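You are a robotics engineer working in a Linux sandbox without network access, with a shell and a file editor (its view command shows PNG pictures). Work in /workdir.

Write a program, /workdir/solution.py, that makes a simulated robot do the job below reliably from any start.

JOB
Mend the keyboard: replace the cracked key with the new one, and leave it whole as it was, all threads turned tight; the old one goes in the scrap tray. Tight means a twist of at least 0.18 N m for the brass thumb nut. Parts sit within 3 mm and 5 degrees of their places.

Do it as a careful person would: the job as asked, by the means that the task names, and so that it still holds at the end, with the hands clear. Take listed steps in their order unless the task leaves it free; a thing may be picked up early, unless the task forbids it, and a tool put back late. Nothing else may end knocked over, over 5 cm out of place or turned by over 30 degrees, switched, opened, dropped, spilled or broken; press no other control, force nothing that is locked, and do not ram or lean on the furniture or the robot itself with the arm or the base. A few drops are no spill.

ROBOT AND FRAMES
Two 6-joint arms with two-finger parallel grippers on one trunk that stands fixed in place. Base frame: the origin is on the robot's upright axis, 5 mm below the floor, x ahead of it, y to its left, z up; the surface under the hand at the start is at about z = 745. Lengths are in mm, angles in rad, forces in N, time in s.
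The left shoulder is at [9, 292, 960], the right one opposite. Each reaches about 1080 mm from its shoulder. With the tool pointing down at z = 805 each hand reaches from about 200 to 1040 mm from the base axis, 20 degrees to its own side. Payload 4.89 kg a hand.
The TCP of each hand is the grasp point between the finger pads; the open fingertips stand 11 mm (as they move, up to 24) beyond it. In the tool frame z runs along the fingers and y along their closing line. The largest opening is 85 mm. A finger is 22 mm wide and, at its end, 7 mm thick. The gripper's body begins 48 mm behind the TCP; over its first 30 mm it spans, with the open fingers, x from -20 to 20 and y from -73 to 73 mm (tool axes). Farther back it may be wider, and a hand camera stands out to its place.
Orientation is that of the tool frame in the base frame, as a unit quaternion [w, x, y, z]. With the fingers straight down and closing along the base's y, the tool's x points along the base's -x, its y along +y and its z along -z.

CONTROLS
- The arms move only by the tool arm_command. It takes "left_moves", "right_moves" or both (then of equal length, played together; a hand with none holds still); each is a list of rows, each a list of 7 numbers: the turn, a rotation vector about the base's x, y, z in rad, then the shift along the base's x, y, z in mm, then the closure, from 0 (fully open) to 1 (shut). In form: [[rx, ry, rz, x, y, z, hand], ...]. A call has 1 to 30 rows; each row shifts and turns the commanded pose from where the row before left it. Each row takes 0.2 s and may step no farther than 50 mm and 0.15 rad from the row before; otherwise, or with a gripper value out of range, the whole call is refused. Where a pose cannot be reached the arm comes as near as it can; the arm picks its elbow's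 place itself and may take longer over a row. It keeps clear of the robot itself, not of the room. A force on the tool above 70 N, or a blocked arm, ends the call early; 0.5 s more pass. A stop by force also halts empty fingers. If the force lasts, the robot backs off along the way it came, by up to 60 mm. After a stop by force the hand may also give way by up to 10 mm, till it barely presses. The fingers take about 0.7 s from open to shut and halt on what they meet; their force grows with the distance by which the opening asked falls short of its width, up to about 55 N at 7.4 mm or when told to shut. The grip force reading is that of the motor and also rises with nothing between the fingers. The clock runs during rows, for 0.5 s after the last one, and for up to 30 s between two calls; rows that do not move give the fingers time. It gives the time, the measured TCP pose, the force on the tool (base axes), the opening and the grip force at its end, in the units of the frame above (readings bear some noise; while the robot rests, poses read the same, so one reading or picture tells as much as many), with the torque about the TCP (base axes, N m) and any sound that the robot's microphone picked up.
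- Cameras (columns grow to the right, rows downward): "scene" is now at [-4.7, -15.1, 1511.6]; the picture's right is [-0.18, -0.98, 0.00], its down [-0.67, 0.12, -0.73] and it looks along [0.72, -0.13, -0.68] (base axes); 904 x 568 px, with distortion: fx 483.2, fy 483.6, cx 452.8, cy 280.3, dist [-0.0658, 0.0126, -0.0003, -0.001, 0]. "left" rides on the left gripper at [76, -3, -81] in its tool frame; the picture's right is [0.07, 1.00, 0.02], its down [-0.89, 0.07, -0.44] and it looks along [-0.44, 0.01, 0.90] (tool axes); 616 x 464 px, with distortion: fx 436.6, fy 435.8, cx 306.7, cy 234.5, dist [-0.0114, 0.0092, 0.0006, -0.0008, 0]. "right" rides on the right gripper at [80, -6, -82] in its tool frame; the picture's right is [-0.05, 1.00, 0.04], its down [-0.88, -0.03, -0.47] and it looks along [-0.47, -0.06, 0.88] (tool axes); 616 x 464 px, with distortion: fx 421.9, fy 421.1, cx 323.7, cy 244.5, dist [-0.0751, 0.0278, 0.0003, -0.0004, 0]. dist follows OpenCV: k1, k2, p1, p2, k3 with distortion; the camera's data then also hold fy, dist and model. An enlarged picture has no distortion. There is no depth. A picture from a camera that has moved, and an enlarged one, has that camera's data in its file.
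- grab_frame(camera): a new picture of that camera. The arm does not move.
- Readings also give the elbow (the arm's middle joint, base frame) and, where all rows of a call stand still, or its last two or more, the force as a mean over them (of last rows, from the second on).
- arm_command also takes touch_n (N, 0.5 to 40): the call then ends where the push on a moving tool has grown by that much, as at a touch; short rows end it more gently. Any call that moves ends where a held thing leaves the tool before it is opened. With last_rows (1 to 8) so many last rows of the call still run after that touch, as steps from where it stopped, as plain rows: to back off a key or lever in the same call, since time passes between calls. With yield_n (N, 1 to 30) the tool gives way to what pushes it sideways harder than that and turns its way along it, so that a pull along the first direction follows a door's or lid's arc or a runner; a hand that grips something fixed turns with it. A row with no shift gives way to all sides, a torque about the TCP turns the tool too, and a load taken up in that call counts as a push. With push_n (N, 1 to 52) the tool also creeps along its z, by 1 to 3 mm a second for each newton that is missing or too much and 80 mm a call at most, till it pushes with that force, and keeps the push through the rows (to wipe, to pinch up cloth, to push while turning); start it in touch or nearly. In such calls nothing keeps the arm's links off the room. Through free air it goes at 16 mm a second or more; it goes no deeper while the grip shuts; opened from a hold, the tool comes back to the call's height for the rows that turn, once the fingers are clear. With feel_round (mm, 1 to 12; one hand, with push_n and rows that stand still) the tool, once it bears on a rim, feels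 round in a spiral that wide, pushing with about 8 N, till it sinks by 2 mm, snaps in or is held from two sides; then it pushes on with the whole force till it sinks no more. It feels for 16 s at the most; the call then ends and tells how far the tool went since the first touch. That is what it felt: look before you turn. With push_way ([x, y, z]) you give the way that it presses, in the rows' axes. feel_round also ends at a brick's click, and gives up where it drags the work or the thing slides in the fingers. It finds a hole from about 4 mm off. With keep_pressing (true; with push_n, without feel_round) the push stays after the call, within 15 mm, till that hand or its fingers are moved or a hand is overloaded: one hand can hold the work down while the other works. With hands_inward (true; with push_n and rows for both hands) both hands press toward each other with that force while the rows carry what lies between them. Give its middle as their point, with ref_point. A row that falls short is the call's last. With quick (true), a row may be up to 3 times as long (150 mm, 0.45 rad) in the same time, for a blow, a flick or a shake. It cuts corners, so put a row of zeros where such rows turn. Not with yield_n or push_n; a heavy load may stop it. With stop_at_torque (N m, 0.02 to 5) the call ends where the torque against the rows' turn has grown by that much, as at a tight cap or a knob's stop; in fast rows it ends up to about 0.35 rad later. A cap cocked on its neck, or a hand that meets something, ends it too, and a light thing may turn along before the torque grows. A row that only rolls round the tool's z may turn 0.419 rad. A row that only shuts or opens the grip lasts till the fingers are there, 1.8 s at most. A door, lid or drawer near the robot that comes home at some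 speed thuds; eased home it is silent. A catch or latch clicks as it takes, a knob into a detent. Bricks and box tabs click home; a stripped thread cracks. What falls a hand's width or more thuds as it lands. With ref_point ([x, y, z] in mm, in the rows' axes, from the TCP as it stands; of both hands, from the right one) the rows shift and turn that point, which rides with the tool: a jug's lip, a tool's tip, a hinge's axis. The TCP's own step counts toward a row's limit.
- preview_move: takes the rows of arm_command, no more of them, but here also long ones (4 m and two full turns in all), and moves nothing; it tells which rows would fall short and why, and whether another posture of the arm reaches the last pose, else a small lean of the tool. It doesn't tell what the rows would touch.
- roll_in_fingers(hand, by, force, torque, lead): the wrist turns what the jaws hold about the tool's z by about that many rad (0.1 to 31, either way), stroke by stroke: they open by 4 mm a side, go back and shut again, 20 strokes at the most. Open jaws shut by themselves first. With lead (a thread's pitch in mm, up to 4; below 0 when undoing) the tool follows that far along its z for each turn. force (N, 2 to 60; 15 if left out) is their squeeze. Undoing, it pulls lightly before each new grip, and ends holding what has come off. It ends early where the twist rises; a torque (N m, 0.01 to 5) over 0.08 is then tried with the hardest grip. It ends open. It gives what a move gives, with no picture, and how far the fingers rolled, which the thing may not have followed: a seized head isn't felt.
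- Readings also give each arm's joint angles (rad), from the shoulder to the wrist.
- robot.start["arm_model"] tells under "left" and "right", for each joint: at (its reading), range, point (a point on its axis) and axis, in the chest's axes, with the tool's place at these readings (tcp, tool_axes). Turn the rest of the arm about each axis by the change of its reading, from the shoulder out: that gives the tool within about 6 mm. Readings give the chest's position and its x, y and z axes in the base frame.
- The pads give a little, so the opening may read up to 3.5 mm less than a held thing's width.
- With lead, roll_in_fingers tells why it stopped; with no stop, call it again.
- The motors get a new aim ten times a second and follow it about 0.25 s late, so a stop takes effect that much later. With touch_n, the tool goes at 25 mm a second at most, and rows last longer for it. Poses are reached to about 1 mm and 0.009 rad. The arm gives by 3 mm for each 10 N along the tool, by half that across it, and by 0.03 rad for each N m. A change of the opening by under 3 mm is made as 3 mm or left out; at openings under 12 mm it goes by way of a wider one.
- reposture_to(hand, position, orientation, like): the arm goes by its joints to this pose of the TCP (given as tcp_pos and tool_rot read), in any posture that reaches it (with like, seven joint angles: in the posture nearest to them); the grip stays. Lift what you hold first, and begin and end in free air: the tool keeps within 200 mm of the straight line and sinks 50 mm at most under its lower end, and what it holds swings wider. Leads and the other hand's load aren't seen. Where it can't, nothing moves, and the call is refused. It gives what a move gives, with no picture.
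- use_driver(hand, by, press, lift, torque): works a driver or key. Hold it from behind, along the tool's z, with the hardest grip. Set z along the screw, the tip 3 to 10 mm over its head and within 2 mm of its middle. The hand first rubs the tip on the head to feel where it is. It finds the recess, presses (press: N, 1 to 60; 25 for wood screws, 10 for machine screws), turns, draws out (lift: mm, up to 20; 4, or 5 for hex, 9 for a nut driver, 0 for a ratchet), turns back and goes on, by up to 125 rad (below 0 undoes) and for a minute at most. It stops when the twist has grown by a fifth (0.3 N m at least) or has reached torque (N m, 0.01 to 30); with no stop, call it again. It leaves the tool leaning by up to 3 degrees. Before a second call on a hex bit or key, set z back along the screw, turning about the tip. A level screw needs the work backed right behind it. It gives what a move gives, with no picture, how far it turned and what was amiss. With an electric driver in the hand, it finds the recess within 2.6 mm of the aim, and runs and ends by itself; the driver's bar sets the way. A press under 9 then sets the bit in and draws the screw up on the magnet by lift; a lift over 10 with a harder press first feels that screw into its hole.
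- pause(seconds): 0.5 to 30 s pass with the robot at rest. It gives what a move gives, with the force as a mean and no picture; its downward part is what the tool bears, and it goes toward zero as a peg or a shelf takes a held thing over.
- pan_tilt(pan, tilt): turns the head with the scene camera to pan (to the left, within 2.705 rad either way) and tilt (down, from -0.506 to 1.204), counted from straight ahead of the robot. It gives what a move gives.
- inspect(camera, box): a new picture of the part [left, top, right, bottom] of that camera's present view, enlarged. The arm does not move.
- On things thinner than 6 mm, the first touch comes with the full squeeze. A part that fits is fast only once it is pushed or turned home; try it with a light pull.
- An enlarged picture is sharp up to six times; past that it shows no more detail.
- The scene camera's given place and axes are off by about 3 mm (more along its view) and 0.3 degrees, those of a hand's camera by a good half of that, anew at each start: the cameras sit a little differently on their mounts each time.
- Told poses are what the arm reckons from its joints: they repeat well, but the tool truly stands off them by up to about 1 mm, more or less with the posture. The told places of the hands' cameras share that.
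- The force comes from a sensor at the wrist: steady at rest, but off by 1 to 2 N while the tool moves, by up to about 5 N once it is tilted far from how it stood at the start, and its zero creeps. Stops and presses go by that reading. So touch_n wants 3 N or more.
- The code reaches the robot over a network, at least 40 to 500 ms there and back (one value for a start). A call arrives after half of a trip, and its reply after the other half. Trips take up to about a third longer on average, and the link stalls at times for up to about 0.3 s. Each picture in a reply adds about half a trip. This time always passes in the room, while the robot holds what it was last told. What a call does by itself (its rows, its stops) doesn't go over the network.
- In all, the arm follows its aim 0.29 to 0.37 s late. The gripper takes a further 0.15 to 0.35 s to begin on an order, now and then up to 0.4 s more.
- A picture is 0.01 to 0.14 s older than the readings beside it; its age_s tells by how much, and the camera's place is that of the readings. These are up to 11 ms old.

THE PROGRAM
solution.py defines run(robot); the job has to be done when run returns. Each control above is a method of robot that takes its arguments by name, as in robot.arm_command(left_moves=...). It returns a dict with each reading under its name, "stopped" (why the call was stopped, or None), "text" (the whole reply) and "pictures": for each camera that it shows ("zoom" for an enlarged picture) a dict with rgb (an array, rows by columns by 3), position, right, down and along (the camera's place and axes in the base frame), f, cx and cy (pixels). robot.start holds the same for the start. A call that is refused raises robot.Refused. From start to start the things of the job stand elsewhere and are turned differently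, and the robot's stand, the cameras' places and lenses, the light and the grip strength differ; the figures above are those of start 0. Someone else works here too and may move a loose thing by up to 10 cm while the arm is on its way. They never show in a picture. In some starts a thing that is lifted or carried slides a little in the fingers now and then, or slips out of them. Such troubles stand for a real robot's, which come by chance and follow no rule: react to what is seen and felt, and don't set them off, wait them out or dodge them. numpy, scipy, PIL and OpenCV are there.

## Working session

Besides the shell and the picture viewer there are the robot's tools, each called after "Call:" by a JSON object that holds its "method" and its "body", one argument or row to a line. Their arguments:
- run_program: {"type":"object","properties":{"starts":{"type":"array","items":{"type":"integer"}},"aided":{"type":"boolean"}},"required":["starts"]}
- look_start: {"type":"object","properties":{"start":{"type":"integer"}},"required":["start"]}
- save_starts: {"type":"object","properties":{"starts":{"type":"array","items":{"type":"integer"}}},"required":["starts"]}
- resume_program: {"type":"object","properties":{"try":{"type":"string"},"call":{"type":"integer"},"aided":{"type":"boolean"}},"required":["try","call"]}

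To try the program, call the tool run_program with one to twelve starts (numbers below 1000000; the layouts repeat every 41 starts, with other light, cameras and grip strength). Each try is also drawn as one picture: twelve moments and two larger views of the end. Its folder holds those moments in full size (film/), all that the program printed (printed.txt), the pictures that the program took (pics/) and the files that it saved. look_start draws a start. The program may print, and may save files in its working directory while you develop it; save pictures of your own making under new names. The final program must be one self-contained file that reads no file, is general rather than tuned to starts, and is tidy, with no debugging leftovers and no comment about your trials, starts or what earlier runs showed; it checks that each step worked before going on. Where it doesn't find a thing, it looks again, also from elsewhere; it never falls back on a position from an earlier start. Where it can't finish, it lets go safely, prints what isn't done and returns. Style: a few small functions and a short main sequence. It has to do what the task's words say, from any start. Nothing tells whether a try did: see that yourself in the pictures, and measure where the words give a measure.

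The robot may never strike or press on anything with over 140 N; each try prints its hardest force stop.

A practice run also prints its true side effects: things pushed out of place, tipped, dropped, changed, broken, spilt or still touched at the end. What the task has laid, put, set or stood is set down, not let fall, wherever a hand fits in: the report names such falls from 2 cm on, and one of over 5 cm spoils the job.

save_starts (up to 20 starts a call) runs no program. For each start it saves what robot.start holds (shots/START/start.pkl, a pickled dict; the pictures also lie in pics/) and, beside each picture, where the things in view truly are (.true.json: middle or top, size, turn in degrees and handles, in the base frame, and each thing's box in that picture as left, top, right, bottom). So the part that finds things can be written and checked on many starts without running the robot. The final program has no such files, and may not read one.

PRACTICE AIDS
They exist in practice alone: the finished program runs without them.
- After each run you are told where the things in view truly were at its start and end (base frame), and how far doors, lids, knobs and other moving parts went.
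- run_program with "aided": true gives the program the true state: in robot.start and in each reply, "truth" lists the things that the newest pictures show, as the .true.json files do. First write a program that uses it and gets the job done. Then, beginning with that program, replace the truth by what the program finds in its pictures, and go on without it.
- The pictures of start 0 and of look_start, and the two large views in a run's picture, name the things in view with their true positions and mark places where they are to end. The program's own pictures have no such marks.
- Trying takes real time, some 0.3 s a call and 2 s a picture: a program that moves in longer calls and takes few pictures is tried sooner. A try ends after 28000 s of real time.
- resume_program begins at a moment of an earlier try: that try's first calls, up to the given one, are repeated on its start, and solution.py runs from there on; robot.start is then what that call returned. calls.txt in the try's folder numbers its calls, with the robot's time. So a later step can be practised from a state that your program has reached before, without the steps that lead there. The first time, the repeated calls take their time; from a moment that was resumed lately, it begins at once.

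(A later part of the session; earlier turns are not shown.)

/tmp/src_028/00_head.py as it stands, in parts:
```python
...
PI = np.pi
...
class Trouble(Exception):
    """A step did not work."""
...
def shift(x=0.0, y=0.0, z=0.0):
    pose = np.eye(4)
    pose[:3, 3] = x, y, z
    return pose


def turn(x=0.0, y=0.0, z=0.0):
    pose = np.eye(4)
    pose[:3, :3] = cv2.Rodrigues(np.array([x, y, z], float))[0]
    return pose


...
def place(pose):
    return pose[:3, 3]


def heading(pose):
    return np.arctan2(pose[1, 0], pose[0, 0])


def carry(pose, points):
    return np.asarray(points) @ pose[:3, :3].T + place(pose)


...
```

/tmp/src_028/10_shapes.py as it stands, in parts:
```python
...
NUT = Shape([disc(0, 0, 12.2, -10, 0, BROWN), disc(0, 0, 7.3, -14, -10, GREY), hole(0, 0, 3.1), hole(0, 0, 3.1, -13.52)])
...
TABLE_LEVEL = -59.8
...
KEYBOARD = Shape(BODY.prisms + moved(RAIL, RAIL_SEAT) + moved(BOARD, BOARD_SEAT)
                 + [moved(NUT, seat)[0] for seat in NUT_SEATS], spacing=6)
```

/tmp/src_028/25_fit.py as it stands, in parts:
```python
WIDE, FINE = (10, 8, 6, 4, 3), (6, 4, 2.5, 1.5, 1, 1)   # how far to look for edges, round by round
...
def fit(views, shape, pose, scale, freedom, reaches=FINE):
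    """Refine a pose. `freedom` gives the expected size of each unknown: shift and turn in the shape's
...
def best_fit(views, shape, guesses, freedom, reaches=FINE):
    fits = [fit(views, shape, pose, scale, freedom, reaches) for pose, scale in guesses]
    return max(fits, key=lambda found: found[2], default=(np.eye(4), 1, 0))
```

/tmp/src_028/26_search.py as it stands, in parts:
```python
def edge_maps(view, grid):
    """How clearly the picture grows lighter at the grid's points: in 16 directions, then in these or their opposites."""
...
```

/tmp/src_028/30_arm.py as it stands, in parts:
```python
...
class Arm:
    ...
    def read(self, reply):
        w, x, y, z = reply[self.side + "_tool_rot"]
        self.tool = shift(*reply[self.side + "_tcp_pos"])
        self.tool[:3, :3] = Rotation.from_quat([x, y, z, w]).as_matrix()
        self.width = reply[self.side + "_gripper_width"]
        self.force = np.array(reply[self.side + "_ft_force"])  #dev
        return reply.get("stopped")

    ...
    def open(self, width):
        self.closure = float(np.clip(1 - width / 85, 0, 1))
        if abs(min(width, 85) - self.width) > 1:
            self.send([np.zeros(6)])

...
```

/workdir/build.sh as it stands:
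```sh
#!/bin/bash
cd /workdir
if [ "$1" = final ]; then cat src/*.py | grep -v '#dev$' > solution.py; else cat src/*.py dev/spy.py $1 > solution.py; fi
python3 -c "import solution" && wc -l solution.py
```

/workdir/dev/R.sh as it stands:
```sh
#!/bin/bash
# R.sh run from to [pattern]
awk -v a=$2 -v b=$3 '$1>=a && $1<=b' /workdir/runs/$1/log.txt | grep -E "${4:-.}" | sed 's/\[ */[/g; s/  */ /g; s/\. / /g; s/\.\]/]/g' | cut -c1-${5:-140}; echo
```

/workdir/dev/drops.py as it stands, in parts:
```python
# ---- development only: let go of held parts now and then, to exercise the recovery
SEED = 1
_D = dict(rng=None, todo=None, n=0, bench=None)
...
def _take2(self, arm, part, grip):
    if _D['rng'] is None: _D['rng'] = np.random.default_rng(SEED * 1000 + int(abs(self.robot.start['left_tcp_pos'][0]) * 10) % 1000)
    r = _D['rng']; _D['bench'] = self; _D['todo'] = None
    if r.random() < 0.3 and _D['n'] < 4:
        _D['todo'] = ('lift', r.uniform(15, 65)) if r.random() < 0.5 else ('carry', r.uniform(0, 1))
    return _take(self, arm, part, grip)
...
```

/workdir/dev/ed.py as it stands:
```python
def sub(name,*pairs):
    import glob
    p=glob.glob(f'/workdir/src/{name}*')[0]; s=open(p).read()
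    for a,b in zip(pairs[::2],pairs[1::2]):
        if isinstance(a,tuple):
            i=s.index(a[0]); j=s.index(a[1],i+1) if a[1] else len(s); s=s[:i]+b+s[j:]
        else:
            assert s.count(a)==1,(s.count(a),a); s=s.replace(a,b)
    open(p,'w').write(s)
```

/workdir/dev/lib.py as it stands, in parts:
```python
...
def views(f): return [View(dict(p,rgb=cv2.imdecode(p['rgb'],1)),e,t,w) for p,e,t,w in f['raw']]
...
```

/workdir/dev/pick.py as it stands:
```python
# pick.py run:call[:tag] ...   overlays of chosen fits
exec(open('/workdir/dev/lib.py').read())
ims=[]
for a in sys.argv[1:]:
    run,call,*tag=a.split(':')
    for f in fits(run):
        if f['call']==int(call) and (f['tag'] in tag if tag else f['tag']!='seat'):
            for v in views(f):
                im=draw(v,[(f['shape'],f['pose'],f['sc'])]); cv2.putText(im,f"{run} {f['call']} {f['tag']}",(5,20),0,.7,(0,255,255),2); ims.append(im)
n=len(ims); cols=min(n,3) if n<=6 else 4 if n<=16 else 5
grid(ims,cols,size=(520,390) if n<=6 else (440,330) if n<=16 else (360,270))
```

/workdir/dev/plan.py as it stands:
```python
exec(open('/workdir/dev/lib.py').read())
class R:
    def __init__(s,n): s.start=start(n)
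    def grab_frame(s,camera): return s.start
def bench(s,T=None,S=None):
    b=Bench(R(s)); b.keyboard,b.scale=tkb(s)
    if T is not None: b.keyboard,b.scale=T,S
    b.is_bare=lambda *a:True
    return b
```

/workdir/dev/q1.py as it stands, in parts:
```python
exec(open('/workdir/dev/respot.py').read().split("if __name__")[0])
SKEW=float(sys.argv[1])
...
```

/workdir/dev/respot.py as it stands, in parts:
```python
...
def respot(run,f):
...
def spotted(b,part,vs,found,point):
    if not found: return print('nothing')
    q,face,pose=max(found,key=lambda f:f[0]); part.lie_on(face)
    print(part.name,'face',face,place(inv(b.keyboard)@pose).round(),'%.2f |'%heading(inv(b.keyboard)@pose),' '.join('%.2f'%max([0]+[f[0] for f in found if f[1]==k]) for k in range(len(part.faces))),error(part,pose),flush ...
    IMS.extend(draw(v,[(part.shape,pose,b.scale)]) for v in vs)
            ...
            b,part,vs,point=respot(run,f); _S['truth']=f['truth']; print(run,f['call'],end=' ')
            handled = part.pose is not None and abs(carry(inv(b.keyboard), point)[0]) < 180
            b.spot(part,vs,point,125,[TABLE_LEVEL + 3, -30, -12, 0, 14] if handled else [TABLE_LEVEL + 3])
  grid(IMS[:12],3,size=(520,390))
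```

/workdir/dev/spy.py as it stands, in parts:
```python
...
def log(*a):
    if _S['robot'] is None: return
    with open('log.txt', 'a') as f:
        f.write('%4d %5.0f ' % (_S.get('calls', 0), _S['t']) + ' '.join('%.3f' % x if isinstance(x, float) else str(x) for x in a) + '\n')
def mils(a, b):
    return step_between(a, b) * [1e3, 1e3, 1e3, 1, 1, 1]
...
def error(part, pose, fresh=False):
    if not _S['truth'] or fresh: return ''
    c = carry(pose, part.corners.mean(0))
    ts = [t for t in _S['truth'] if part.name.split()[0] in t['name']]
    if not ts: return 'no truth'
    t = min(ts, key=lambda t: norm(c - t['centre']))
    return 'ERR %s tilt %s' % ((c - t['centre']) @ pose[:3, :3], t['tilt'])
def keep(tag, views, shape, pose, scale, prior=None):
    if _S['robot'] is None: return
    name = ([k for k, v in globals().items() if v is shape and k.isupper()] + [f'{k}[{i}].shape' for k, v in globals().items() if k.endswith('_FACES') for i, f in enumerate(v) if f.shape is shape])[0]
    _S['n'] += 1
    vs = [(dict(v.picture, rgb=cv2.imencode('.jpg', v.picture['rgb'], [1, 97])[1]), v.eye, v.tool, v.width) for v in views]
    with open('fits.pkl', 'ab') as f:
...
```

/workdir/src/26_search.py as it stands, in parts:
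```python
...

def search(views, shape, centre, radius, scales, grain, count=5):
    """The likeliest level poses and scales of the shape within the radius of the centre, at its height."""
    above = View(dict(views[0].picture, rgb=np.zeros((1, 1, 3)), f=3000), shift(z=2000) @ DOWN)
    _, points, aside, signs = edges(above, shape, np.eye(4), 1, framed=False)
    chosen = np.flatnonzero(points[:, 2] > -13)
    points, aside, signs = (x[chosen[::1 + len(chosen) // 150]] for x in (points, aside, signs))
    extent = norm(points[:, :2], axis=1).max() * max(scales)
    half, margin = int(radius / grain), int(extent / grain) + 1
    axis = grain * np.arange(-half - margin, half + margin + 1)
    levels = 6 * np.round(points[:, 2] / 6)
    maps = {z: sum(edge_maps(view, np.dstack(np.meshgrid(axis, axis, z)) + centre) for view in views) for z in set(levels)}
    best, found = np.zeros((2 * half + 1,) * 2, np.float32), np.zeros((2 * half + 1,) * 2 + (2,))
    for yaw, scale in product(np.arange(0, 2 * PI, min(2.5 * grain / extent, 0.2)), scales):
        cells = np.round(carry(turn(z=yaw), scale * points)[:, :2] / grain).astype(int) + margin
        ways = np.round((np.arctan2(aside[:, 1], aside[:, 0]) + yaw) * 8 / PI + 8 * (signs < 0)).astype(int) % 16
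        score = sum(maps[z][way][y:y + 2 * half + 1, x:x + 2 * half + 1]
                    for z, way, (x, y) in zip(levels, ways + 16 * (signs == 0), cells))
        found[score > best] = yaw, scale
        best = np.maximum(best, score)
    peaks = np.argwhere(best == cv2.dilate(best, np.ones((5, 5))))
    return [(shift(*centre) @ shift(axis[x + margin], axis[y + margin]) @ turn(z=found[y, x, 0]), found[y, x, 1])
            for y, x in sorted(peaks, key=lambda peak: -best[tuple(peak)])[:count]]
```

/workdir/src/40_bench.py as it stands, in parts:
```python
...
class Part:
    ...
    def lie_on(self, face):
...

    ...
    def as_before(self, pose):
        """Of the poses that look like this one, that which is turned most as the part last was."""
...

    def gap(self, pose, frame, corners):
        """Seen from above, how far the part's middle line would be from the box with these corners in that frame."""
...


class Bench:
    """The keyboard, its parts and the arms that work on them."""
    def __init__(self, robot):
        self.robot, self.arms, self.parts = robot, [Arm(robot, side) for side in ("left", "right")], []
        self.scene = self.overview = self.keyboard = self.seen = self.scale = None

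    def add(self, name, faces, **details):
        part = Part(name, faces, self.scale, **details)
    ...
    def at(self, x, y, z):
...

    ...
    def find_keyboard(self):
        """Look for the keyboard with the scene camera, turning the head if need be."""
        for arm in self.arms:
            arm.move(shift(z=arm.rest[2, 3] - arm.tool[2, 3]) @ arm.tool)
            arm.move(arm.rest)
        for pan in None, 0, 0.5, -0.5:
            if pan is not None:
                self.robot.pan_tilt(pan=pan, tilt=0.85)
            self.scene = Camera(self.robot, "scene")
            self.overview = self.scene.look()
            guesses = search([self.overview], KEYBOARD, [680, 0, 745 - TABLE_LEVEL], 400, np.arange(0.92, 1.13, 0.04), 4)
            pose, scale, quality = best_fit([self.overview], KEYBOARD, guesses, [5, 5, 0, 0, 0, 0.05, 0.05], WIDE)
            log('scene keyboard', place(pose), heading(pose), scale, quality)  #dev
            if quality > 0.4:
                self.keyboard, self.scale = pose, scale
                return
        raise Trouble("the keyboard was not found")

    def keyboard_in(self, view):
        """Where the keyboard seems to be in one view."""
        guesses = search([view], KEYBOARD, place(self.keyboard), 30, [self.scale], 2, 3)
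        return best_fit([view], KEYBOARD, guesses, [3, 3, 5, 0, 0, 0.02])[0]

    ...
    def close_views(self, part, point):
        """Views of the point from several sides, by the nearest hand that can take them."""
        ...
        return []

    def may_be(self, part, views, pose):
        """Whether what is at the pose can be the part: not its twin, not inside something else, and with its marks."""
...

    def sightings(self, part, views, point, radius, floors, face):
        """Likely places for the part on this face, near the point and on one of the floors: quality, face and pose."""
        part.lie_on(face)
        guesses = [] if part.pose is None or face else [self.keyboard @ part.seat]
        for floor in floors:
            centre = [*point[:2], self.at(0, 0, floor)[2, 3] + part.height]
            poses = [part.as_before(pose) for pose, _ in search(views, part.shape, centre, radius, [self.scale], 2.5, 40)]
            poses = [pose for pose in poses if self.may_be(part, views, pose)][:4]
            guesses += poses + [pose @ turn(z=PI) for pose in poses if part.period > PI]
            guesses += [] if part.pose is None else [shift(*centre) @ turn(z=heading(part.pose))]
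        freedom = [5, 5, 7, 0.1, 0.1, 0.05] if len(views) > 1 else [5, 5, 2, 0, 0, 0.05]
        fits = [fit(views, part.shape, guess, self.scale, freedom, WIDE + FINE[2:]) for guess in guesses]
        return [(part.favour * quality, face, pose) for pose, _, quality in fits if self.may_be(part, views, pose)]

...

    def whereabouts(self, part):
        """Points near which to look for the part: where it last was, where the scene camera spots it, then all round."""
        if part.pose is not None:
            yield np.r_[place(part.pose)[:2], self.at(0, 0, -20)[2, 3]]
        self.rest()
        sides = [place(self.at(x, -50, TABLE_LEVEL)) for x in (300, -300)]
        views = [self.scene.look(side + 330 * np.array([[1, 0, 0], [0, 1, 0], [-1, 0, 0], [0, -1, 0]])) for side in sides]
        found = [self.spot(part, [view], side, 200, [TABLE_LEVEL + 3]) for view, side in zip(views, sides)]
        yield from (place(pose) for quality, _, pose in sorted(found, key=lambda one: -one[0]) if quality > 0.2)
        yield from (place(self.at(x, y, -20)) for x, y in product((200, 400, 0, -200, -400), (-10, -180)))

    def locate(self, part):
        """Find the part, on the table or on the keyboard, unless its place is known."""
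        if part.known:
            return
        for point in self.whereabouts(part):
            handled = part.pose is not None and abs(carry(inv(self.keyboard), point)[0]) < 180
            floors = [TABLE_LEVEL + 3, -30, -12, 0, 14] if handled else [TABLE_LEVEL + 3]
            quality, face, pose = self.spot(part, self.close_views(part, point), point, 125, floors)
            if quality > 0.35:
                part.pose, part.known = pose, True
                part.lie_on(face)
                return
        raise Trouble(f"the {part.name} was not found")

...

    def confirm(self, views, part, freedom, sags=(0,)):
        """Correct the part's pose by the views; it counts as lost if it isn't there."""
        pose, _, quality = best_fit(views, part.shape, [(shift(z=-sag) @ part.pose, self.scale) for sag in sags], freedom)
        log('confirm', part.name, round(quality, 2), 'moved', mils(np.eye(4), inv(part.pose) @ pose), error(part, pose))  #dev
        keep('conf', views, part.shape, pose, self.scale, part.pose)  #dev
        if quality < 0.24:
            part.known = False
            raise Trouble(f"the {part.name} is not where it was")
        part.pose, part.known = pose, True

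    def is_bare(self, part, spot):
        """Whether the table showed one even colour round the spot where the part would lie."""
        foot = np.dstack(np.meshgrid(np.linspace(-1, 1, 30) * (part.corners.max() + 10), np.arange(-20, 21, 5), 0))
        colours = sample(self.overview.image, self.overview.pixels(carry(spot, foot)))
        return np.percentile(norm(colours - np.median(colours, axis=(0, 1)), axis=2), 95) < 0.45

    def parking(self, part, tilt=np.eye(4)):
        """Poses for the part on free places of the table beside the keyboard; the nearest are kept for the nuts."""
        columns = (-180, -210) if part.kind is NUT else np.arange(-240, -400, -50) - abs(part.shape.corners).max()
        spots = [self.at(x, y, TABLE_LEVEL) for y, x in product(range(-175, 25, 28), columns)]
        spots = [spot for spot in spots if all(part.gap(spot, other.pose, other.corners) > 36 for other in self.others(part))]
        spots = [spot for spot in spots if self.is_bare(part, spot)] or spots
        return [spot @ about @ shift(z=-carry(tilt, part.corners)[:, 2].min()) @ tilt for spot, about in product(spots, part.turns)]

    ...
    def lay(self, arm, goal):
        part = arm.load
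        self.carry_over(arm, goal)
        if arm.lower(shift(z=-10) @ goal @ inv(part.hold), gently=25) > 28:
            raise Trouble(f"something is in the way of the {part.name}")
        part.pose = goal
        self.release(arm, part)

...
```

View /workdir/runs/028_start17/film.png

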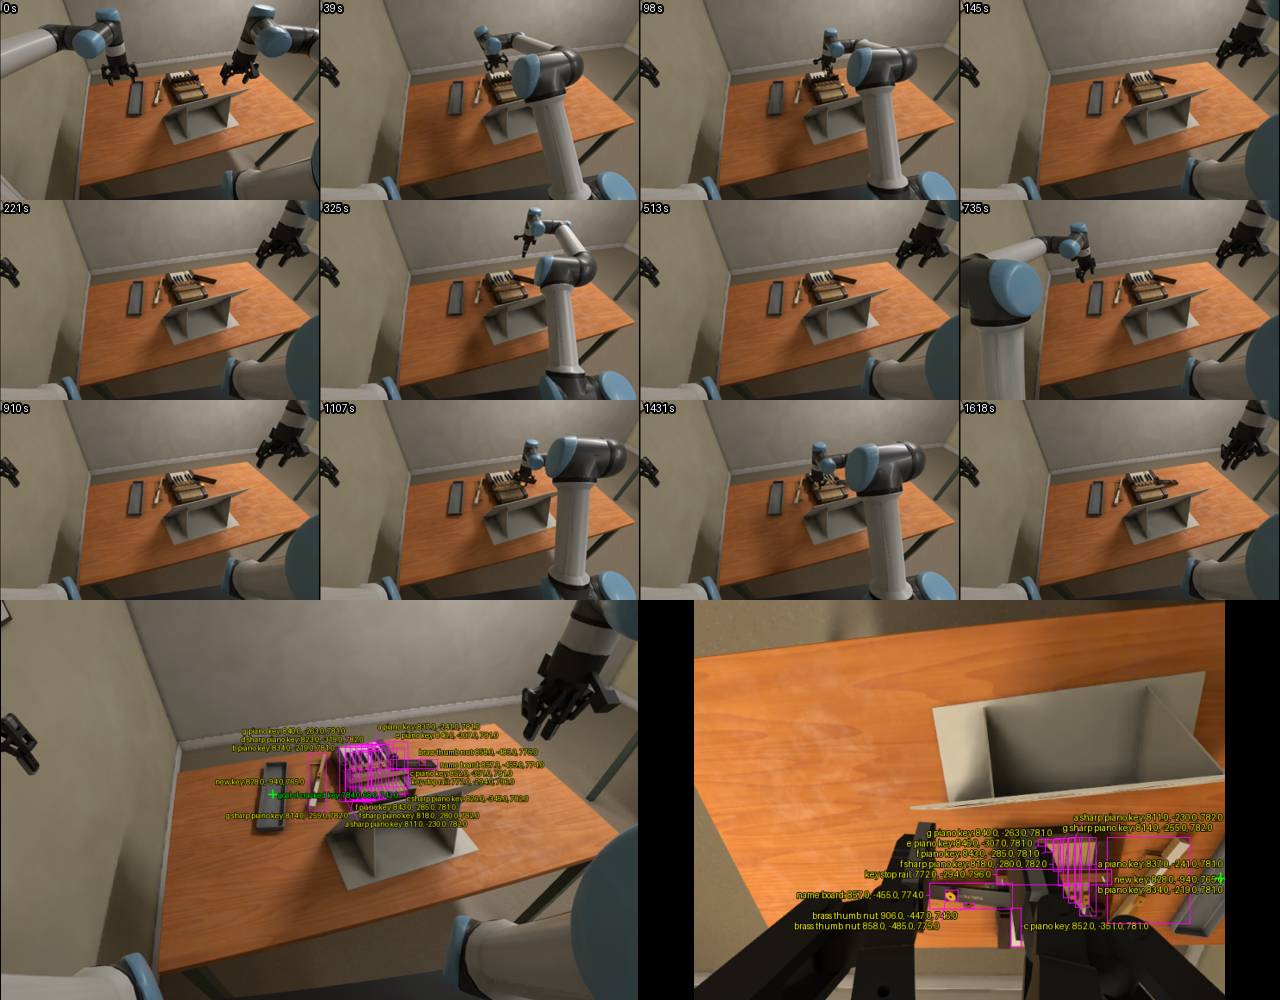

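```bash
cd /workdir && python3 - <<'E'
exec(open('dev/ed.py').read())
sub('26','''def search(views, shape, centre, radius, scales, grain, count=5):
    """The likeliest level poses and scales of the shape within the radius of the centre, at its height."""''',
'''def search(views, shape, frame, radius, scales, grain, count=5):
    """The likeliest poses and scales of the shape in the frame's plane, within the radius of its origin."""''',
'edge_maps(view, np.dstack(np.meshgrid(axis, axis, z)) + centre)','edge_maps(view, carry(frame, np.dstack(np.meshgrid(axis, axis, z))))',
'(shift(*centre) @ shift(axis','(frame @ shift(axis')
sub('40','KEYBOARD, [680, 0, 745 - TABLE_LEVEL], 400','KEYBOARD, shift(680, 0, 745 - TABLE_LEVEL), 400',
'search([view], KEYBOARD, place(self.keyboard), 30','search([view], KEYBOARD, self.keyboard, 30',
('    def sightings(','    def whereabouts'),'''    def floors(self, part, point):
        """Planes near the point on which the part may lie: the table, and after a fall the keyboard or a slope off it."""
        x, y, _ = carry(inv(self.keyboard), point) / self.scale
        fell = part.pose is not None and abs(x) < 240
        levels = [TABLE_LEVEL + 3, -30, -12, 0, 14] if fell else [TABLE_LEVEL + 3]
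        slopes = np.copysign([0.3, 0.45], x) if fell and part.kind is not NUT else []
        return ([self.at(x, y, z) for z in levels]
                + [self.at(np.copysign(113, x), y, -6) @ turn(y=slope) @ shift(np.copysign(50, x)) for slope in slopes])

    def sightings(self, part, views, point, radius, face):
        """Likely places near the point for the part on this face: quality, face and pose."""
        part.lie_on(face)
        guesses = [] if part.pose is None or face else [self.keyboard @ part.seat]
        for floor in self.floors(part, point):
            top = floor @ shift(z=part.height)
            poses = [part.as_before(pose) for pose, _ in search(views, part.shape, top, radius, [self.scale], 2.5, 40)]
            poses = [pose for pose in poses if self.may_be(part, views, pose)][:4]
            guesses += poses + [pose @ turn(z=PI) for pose in poses if part.period > PI]
            guesses += [] if part.pose is None else [top @ turn(z=heading(part.pose) - heading(top))]
        freedom = [5, 5, 7, 0.1, 0.1, 0.05] if len(views) > 1 else [5, 5, 2, 0, 0, 0.05]
        fits = [fit(views, part.shape, guess, self.scale, freedom, WIDE + FINE[2:]) for guess in guesses]
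        return [(part.favour * quality, face, pose) for pose, _, quality in fits if self.may_be(part, views, pose)]

    def spot(self, part, views, point, radius):
        """The best of the sightings on any face."""
        found = [one for face in range(len(part.faces)) if views for one in self.sightings(part, views, point, radius, face)]
        spotted(self, part, views, found, point)  #dev
        return max(found, key=lambda one: one[0], default=(0, 0, None))

''',
'side, 200, [TABLE_LEVEL + 3])','side, 200)',
('            handled = part.pose','            if quality > 0.35'),'''            quality, face, pose = self.spot(part, self.close_views(part, point), point, 125)
''',
'''self.scene = self.overview = self.keyboard = self.seen = self.scale = None
''','''self.scene = self.overview = self.keyboard = self.seen = self.scale = None
        self.blocked = []
''',
'''        spots = [spot for spot in spots if self.is_bare''','''        spots = [spot for spot in spots if all(part.gap(spot, *box) > 20 for box in self.blocked)]
        spots = [spot for spot in spots if self.is_bare''',
'''gently=25) > 28:
''','''gently=25) > 28:
            self.blocked.append((goal, part.corners))
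''')
s=open('dev/respot.py').read()
s=s.replace("            handled = part.pose is not None and abs(carry(inv(b.keyboard), point)[0]) < 180\n","").replace(",125,[TABLE_LEVEL + 3, -30, -12, 0, 14] if handled else [TABLE_LEVEL + 3])",",125)")
open('dev/respot.py','w').write(s)
E
export OMP_NUM_THREADS=1; time python3 dev/respot.py 028_start17:52 028_start17:68 028_start17:358 028_start19:351
```

```text
028_start17 52 name board face 0 [-156.  -65.   18.] -0.08 | 0.47 0.31 0.32 ERR [-1.87  0.09 -1.76] tilt 22
028_start17 68 name board face 0 [-156.  -66.   20.] -0.08 | 0.54 0.21 0.19 ERR [-0.96  0.3  -0.37] tilt 22
028_start17 358 name board face 2 [ 328. -110.  -31.] 1.36 | 0.27 0.20 0.39 ERR [  54.57 -473.81  -48.43] tilt 22
028_start19 351 name board face 0 [-348.   21.  -15.] -0.00 | 0.39 0.07 0.13 ERR [ 0.21 -0.88 -0.58] tilt 0
real	0m21.075s
user	0m19.696s
sys	0m1.543s
```

View /tmp/a.png

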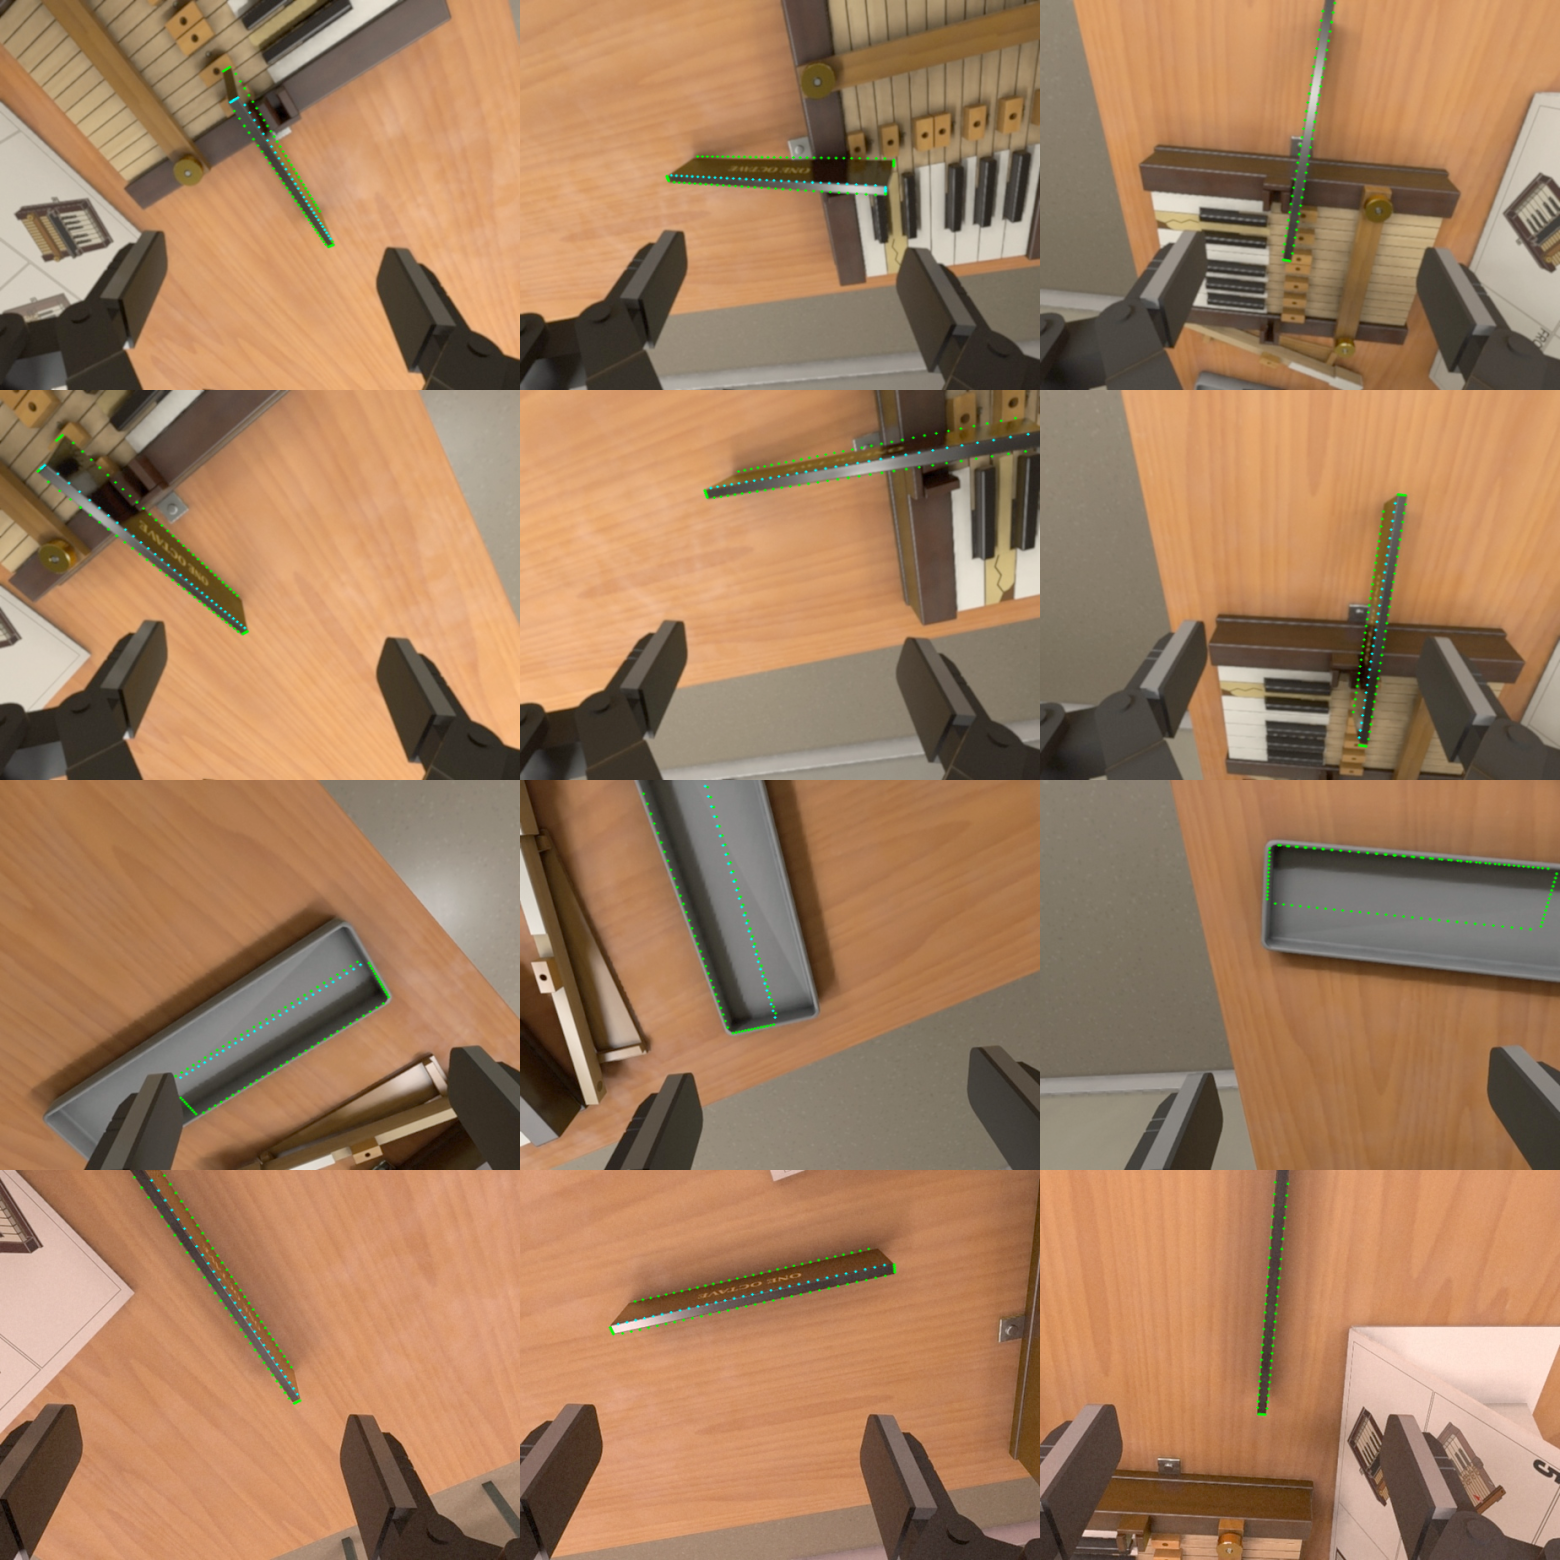

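```bash
cd /workdir && dev/R.sh 028_start19 330 373 'confirm|!!|bring|mounted'; dev/R.sh 028_start14 178 262 'confirm|!!|bring|mounted|lower|aligned|grip'; python3 dev/pick.py 028_start19:344 028_start14:190
```

```text
 330 1834 !! DROP name board ('lift', 20.955552127370616) [-349 20.7 9.9] 0.000
 331 1836 !! TROUBLE the name board slipped out of the fingers
 340 1854 == bring name board right lean [-0 -0 0] to [-0 -94.4 39.4]
 344 1864 confirm name board 0.240 moved [-0 0 -0.4 1.8 0.3 0.4] ERR [2.4 -0.5 -0.5] tilt 0
 344 1864 !! TROUBLE the name board is not where it was
 351 1878 == bring name board right lean [-0 -0 0] to [-0 -94.4 39.4]
 355 1888 confirm name board 0.280 moved [-0 0 -0.1 2.2 0.4 0.1] ERR [2.4 -0.5 -0.5] tilt 0
 362 1909 confirm name board 0.490 moved [0 -19.2 3.8 -2.4 -0.6 -0.1] ERR [0.2 -1 -0.7] tilt 1
 372 1930 confirm name board 0.310 moved [-49.3 -3.2 0.3 0.6 0.3 -0.1] ERR [1.2 -1.4 -0.3] tilt 0
 372 1930 mounted name board [-49.2 -3.2 4 0.6 0.5 -0.8]

 178 735 grip stop rail 24.100 23.868
 180 747 !! DROP stop rail ('carry', 0.9371512391449754) [1.2 -0.1 44.6] 0.000
 181 749 !! TROUBLE the stop rail slipped out of the fingers
 190 769 == bring stop rail left lean [-0 0 0] to [0 0 6]
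 194 780 confirm stop rail 0.750 moved [-0 -0 1 0.5 -0.1 0.8] ERR [0 0.3 -0.2] tilt 25
 198 788 lower -0.500 [-0.6 -0.6 0 ] 32.000
 199 790 grip stop rail 26.400 23.868
 203 793 confirm stop rail 0.380 moved [0.2 -0.2 4.6 -0.3 -0.1 -0.3] ERR [0.7 -0.2 0.5] tilt 25
 204 795 aligned [2.9 2.3 2.9 0.3 -0 38.4] 
 205 797 lower 31.800 [-1.1 -0.7 0.4] 26.400
 208 806 lower 25.600 [-4 -0.3 0.3] 26.400
 211 816 lower 25.600 [-4 -0.7 1.1] 26.400
 214 825 lower 25.500 [-3.9 -1 1.3] 26.400
 217 827 confirm stop rail 0.370 moved [0.5 8.2 1.3 -0 0.1 -0.1] ERR [0.8 0.8 0.1] tilt 24
 220 831 aligned [2.1 -1.7 1.2 -0.1 0.1 38.6] 
 221 833 lower 31.200 [-0.9 -0.4 0.4] 26.400
 224 842 lower 25.400 [-4.3 -0.5 0.3] 26.400
 227 852 lower 25.300 [-0.8 -1.3 0.3] 26.400
 230 861 lower 25.300 [-3.9 -1.2 0.7] 26.400
 233 863 confirm stop rail 0.380 moved [0.4 4.3 2.4 -0 -0.1 -0.2] ERR [0.4 -0.1 0.3] tilt 24
 234 865 aligned [0.4 -5.2 4.8 0.2 0.2 38.1] 
 235 867 lower 31.300 [-0.7 -0.6 0.6] 26.400
 238 876 lower 25.400 [-4.4 -0.2 -0.5] 26.400
 241 885 lower 25.400 [-3.9 -0.8 0.6] 26.400
 244 895 lower 25.300 [-3.6 -0.9 0.2] 26.400
 244 895 !! TROUBLE the stop rail does not go into its place
 246 907 lower 13.900 [-0.4 -0.2 -0.2] 26.400
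 250 911 confirm stop rail 0.580 moved [-15.9 -4.2 0 -0.9 3.8 0.5] ERR [0.7 -0.3 0.6] tilt 0
 250 911 == bring stop rail left lean [-0 0 0] to [0 0 6]
 253 913 confirm stop rail 0.610 moved [-0 -0 0 -0 0 0.1] ERR [0.7 -0.3 0.7] tilt 0
 256 923 lower -0.200 [-0.7 -0.4 0.1] 31.700
 257 925 grip stop rail 23.800 23.868
 261 936 confirm stop rail 0.800 moved [-0.4 5.4 0.6 0.1 -0 -0.8] ERR [0.4 0.4 0.1] tilt 1
 262 938 aligned [-0 2.8 4.5 0.1 -0.4 38.7] 
```

View /tmp/a.png

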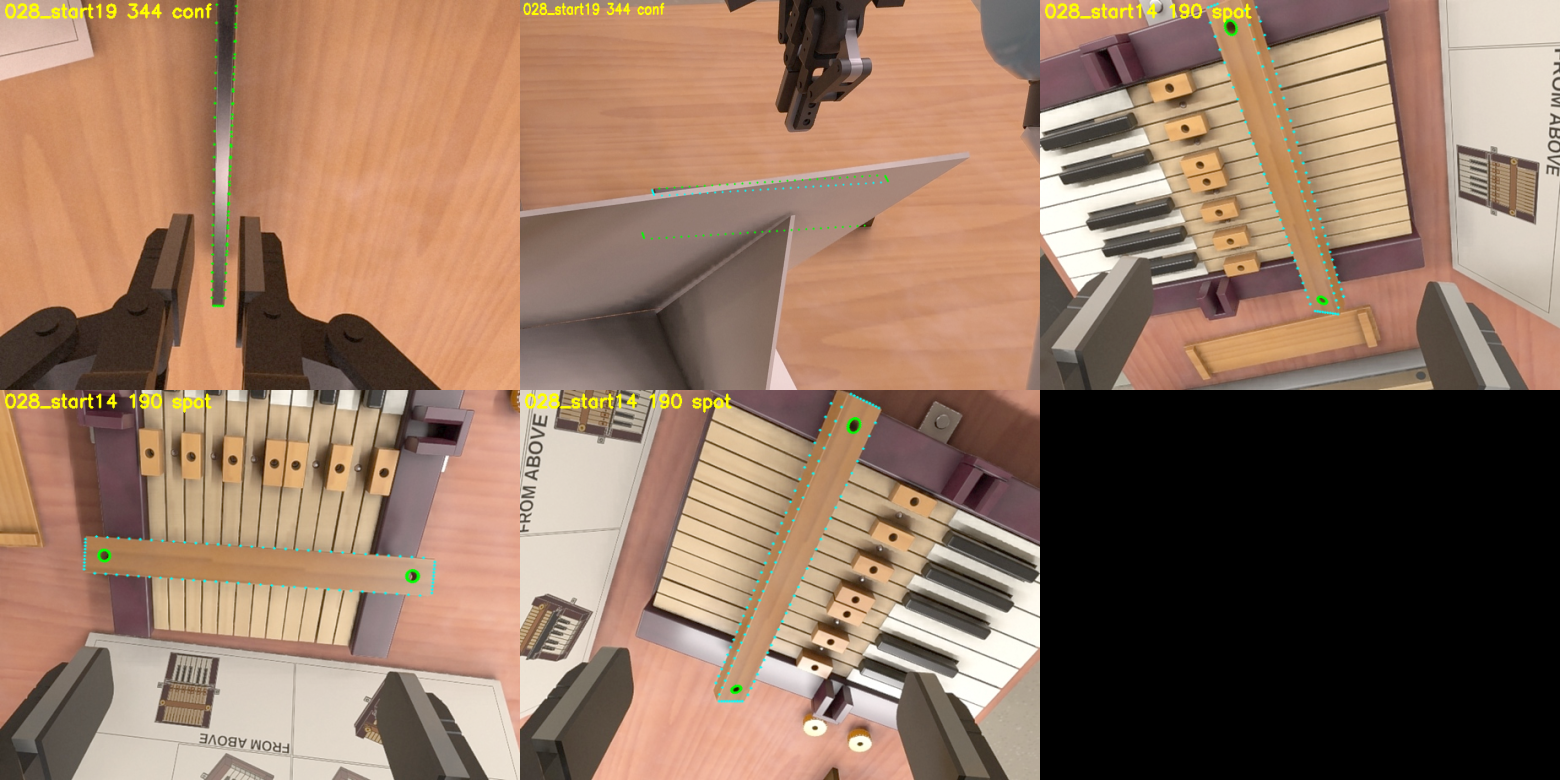

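```bash
cd /workdir && python3 - <<'E'
exec(open('dev/ed.py').read())
sub('40',('    def confirm(','    def is_bare'),'''    def confirm(self, views, part, freedom, sags=(0,)):
        """Correct the part's pose by both views, or else by the hand's alone; it counts as lost if it isn't there."""
        for chosen in views, views[:1]:
            pose, _, quality = best_fit(chosen, part.shape, [(shift(z=-sag) @ part.pose, self.scale) for sag in sags], freedom)
            log('confirm', len(chosen), part.name, round(quality, 2), 'moved', mils(np.eye(4), inv(part.pose) @ pose), error(part, pose))  #dev
            keep('conf', chosen, part.shape, pose, self.scale, part.pose)  #dev
            part.known = quality > 0.27
            if part.known:
                part.pose = pose
                return
        raise Trouble(f"the {part.name} is not where it was")

''')
E
sed -i 's/^SEED = 1/SEED = 2/; s/r.random() < 0.3 and _D\[.n.\] < 4/r.random() < 0.3 and _D["n"] < 3/; s/if r.random() < 0.5 else/if r.random() < 0.1 else/' dev/drops.py
cat >> dev/drops.py <<'E'
_locate = Bench.locate
def _locate2(self, part):
    if _D.get('lost', 0) >= 1: raise self.robot.Refused('lost')
    try: _locate(self, part)
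    except Trouble as t:
        _D['lost'] = _D.get('lost', 0) + ('not found' in str(t)); raise
Bench.locate = _locate2
E
./build.sh dev/drops.py; rm -rf /tmp/src_029; cp -r src /tmp/src_029
```

```text
1175 solution.py
```

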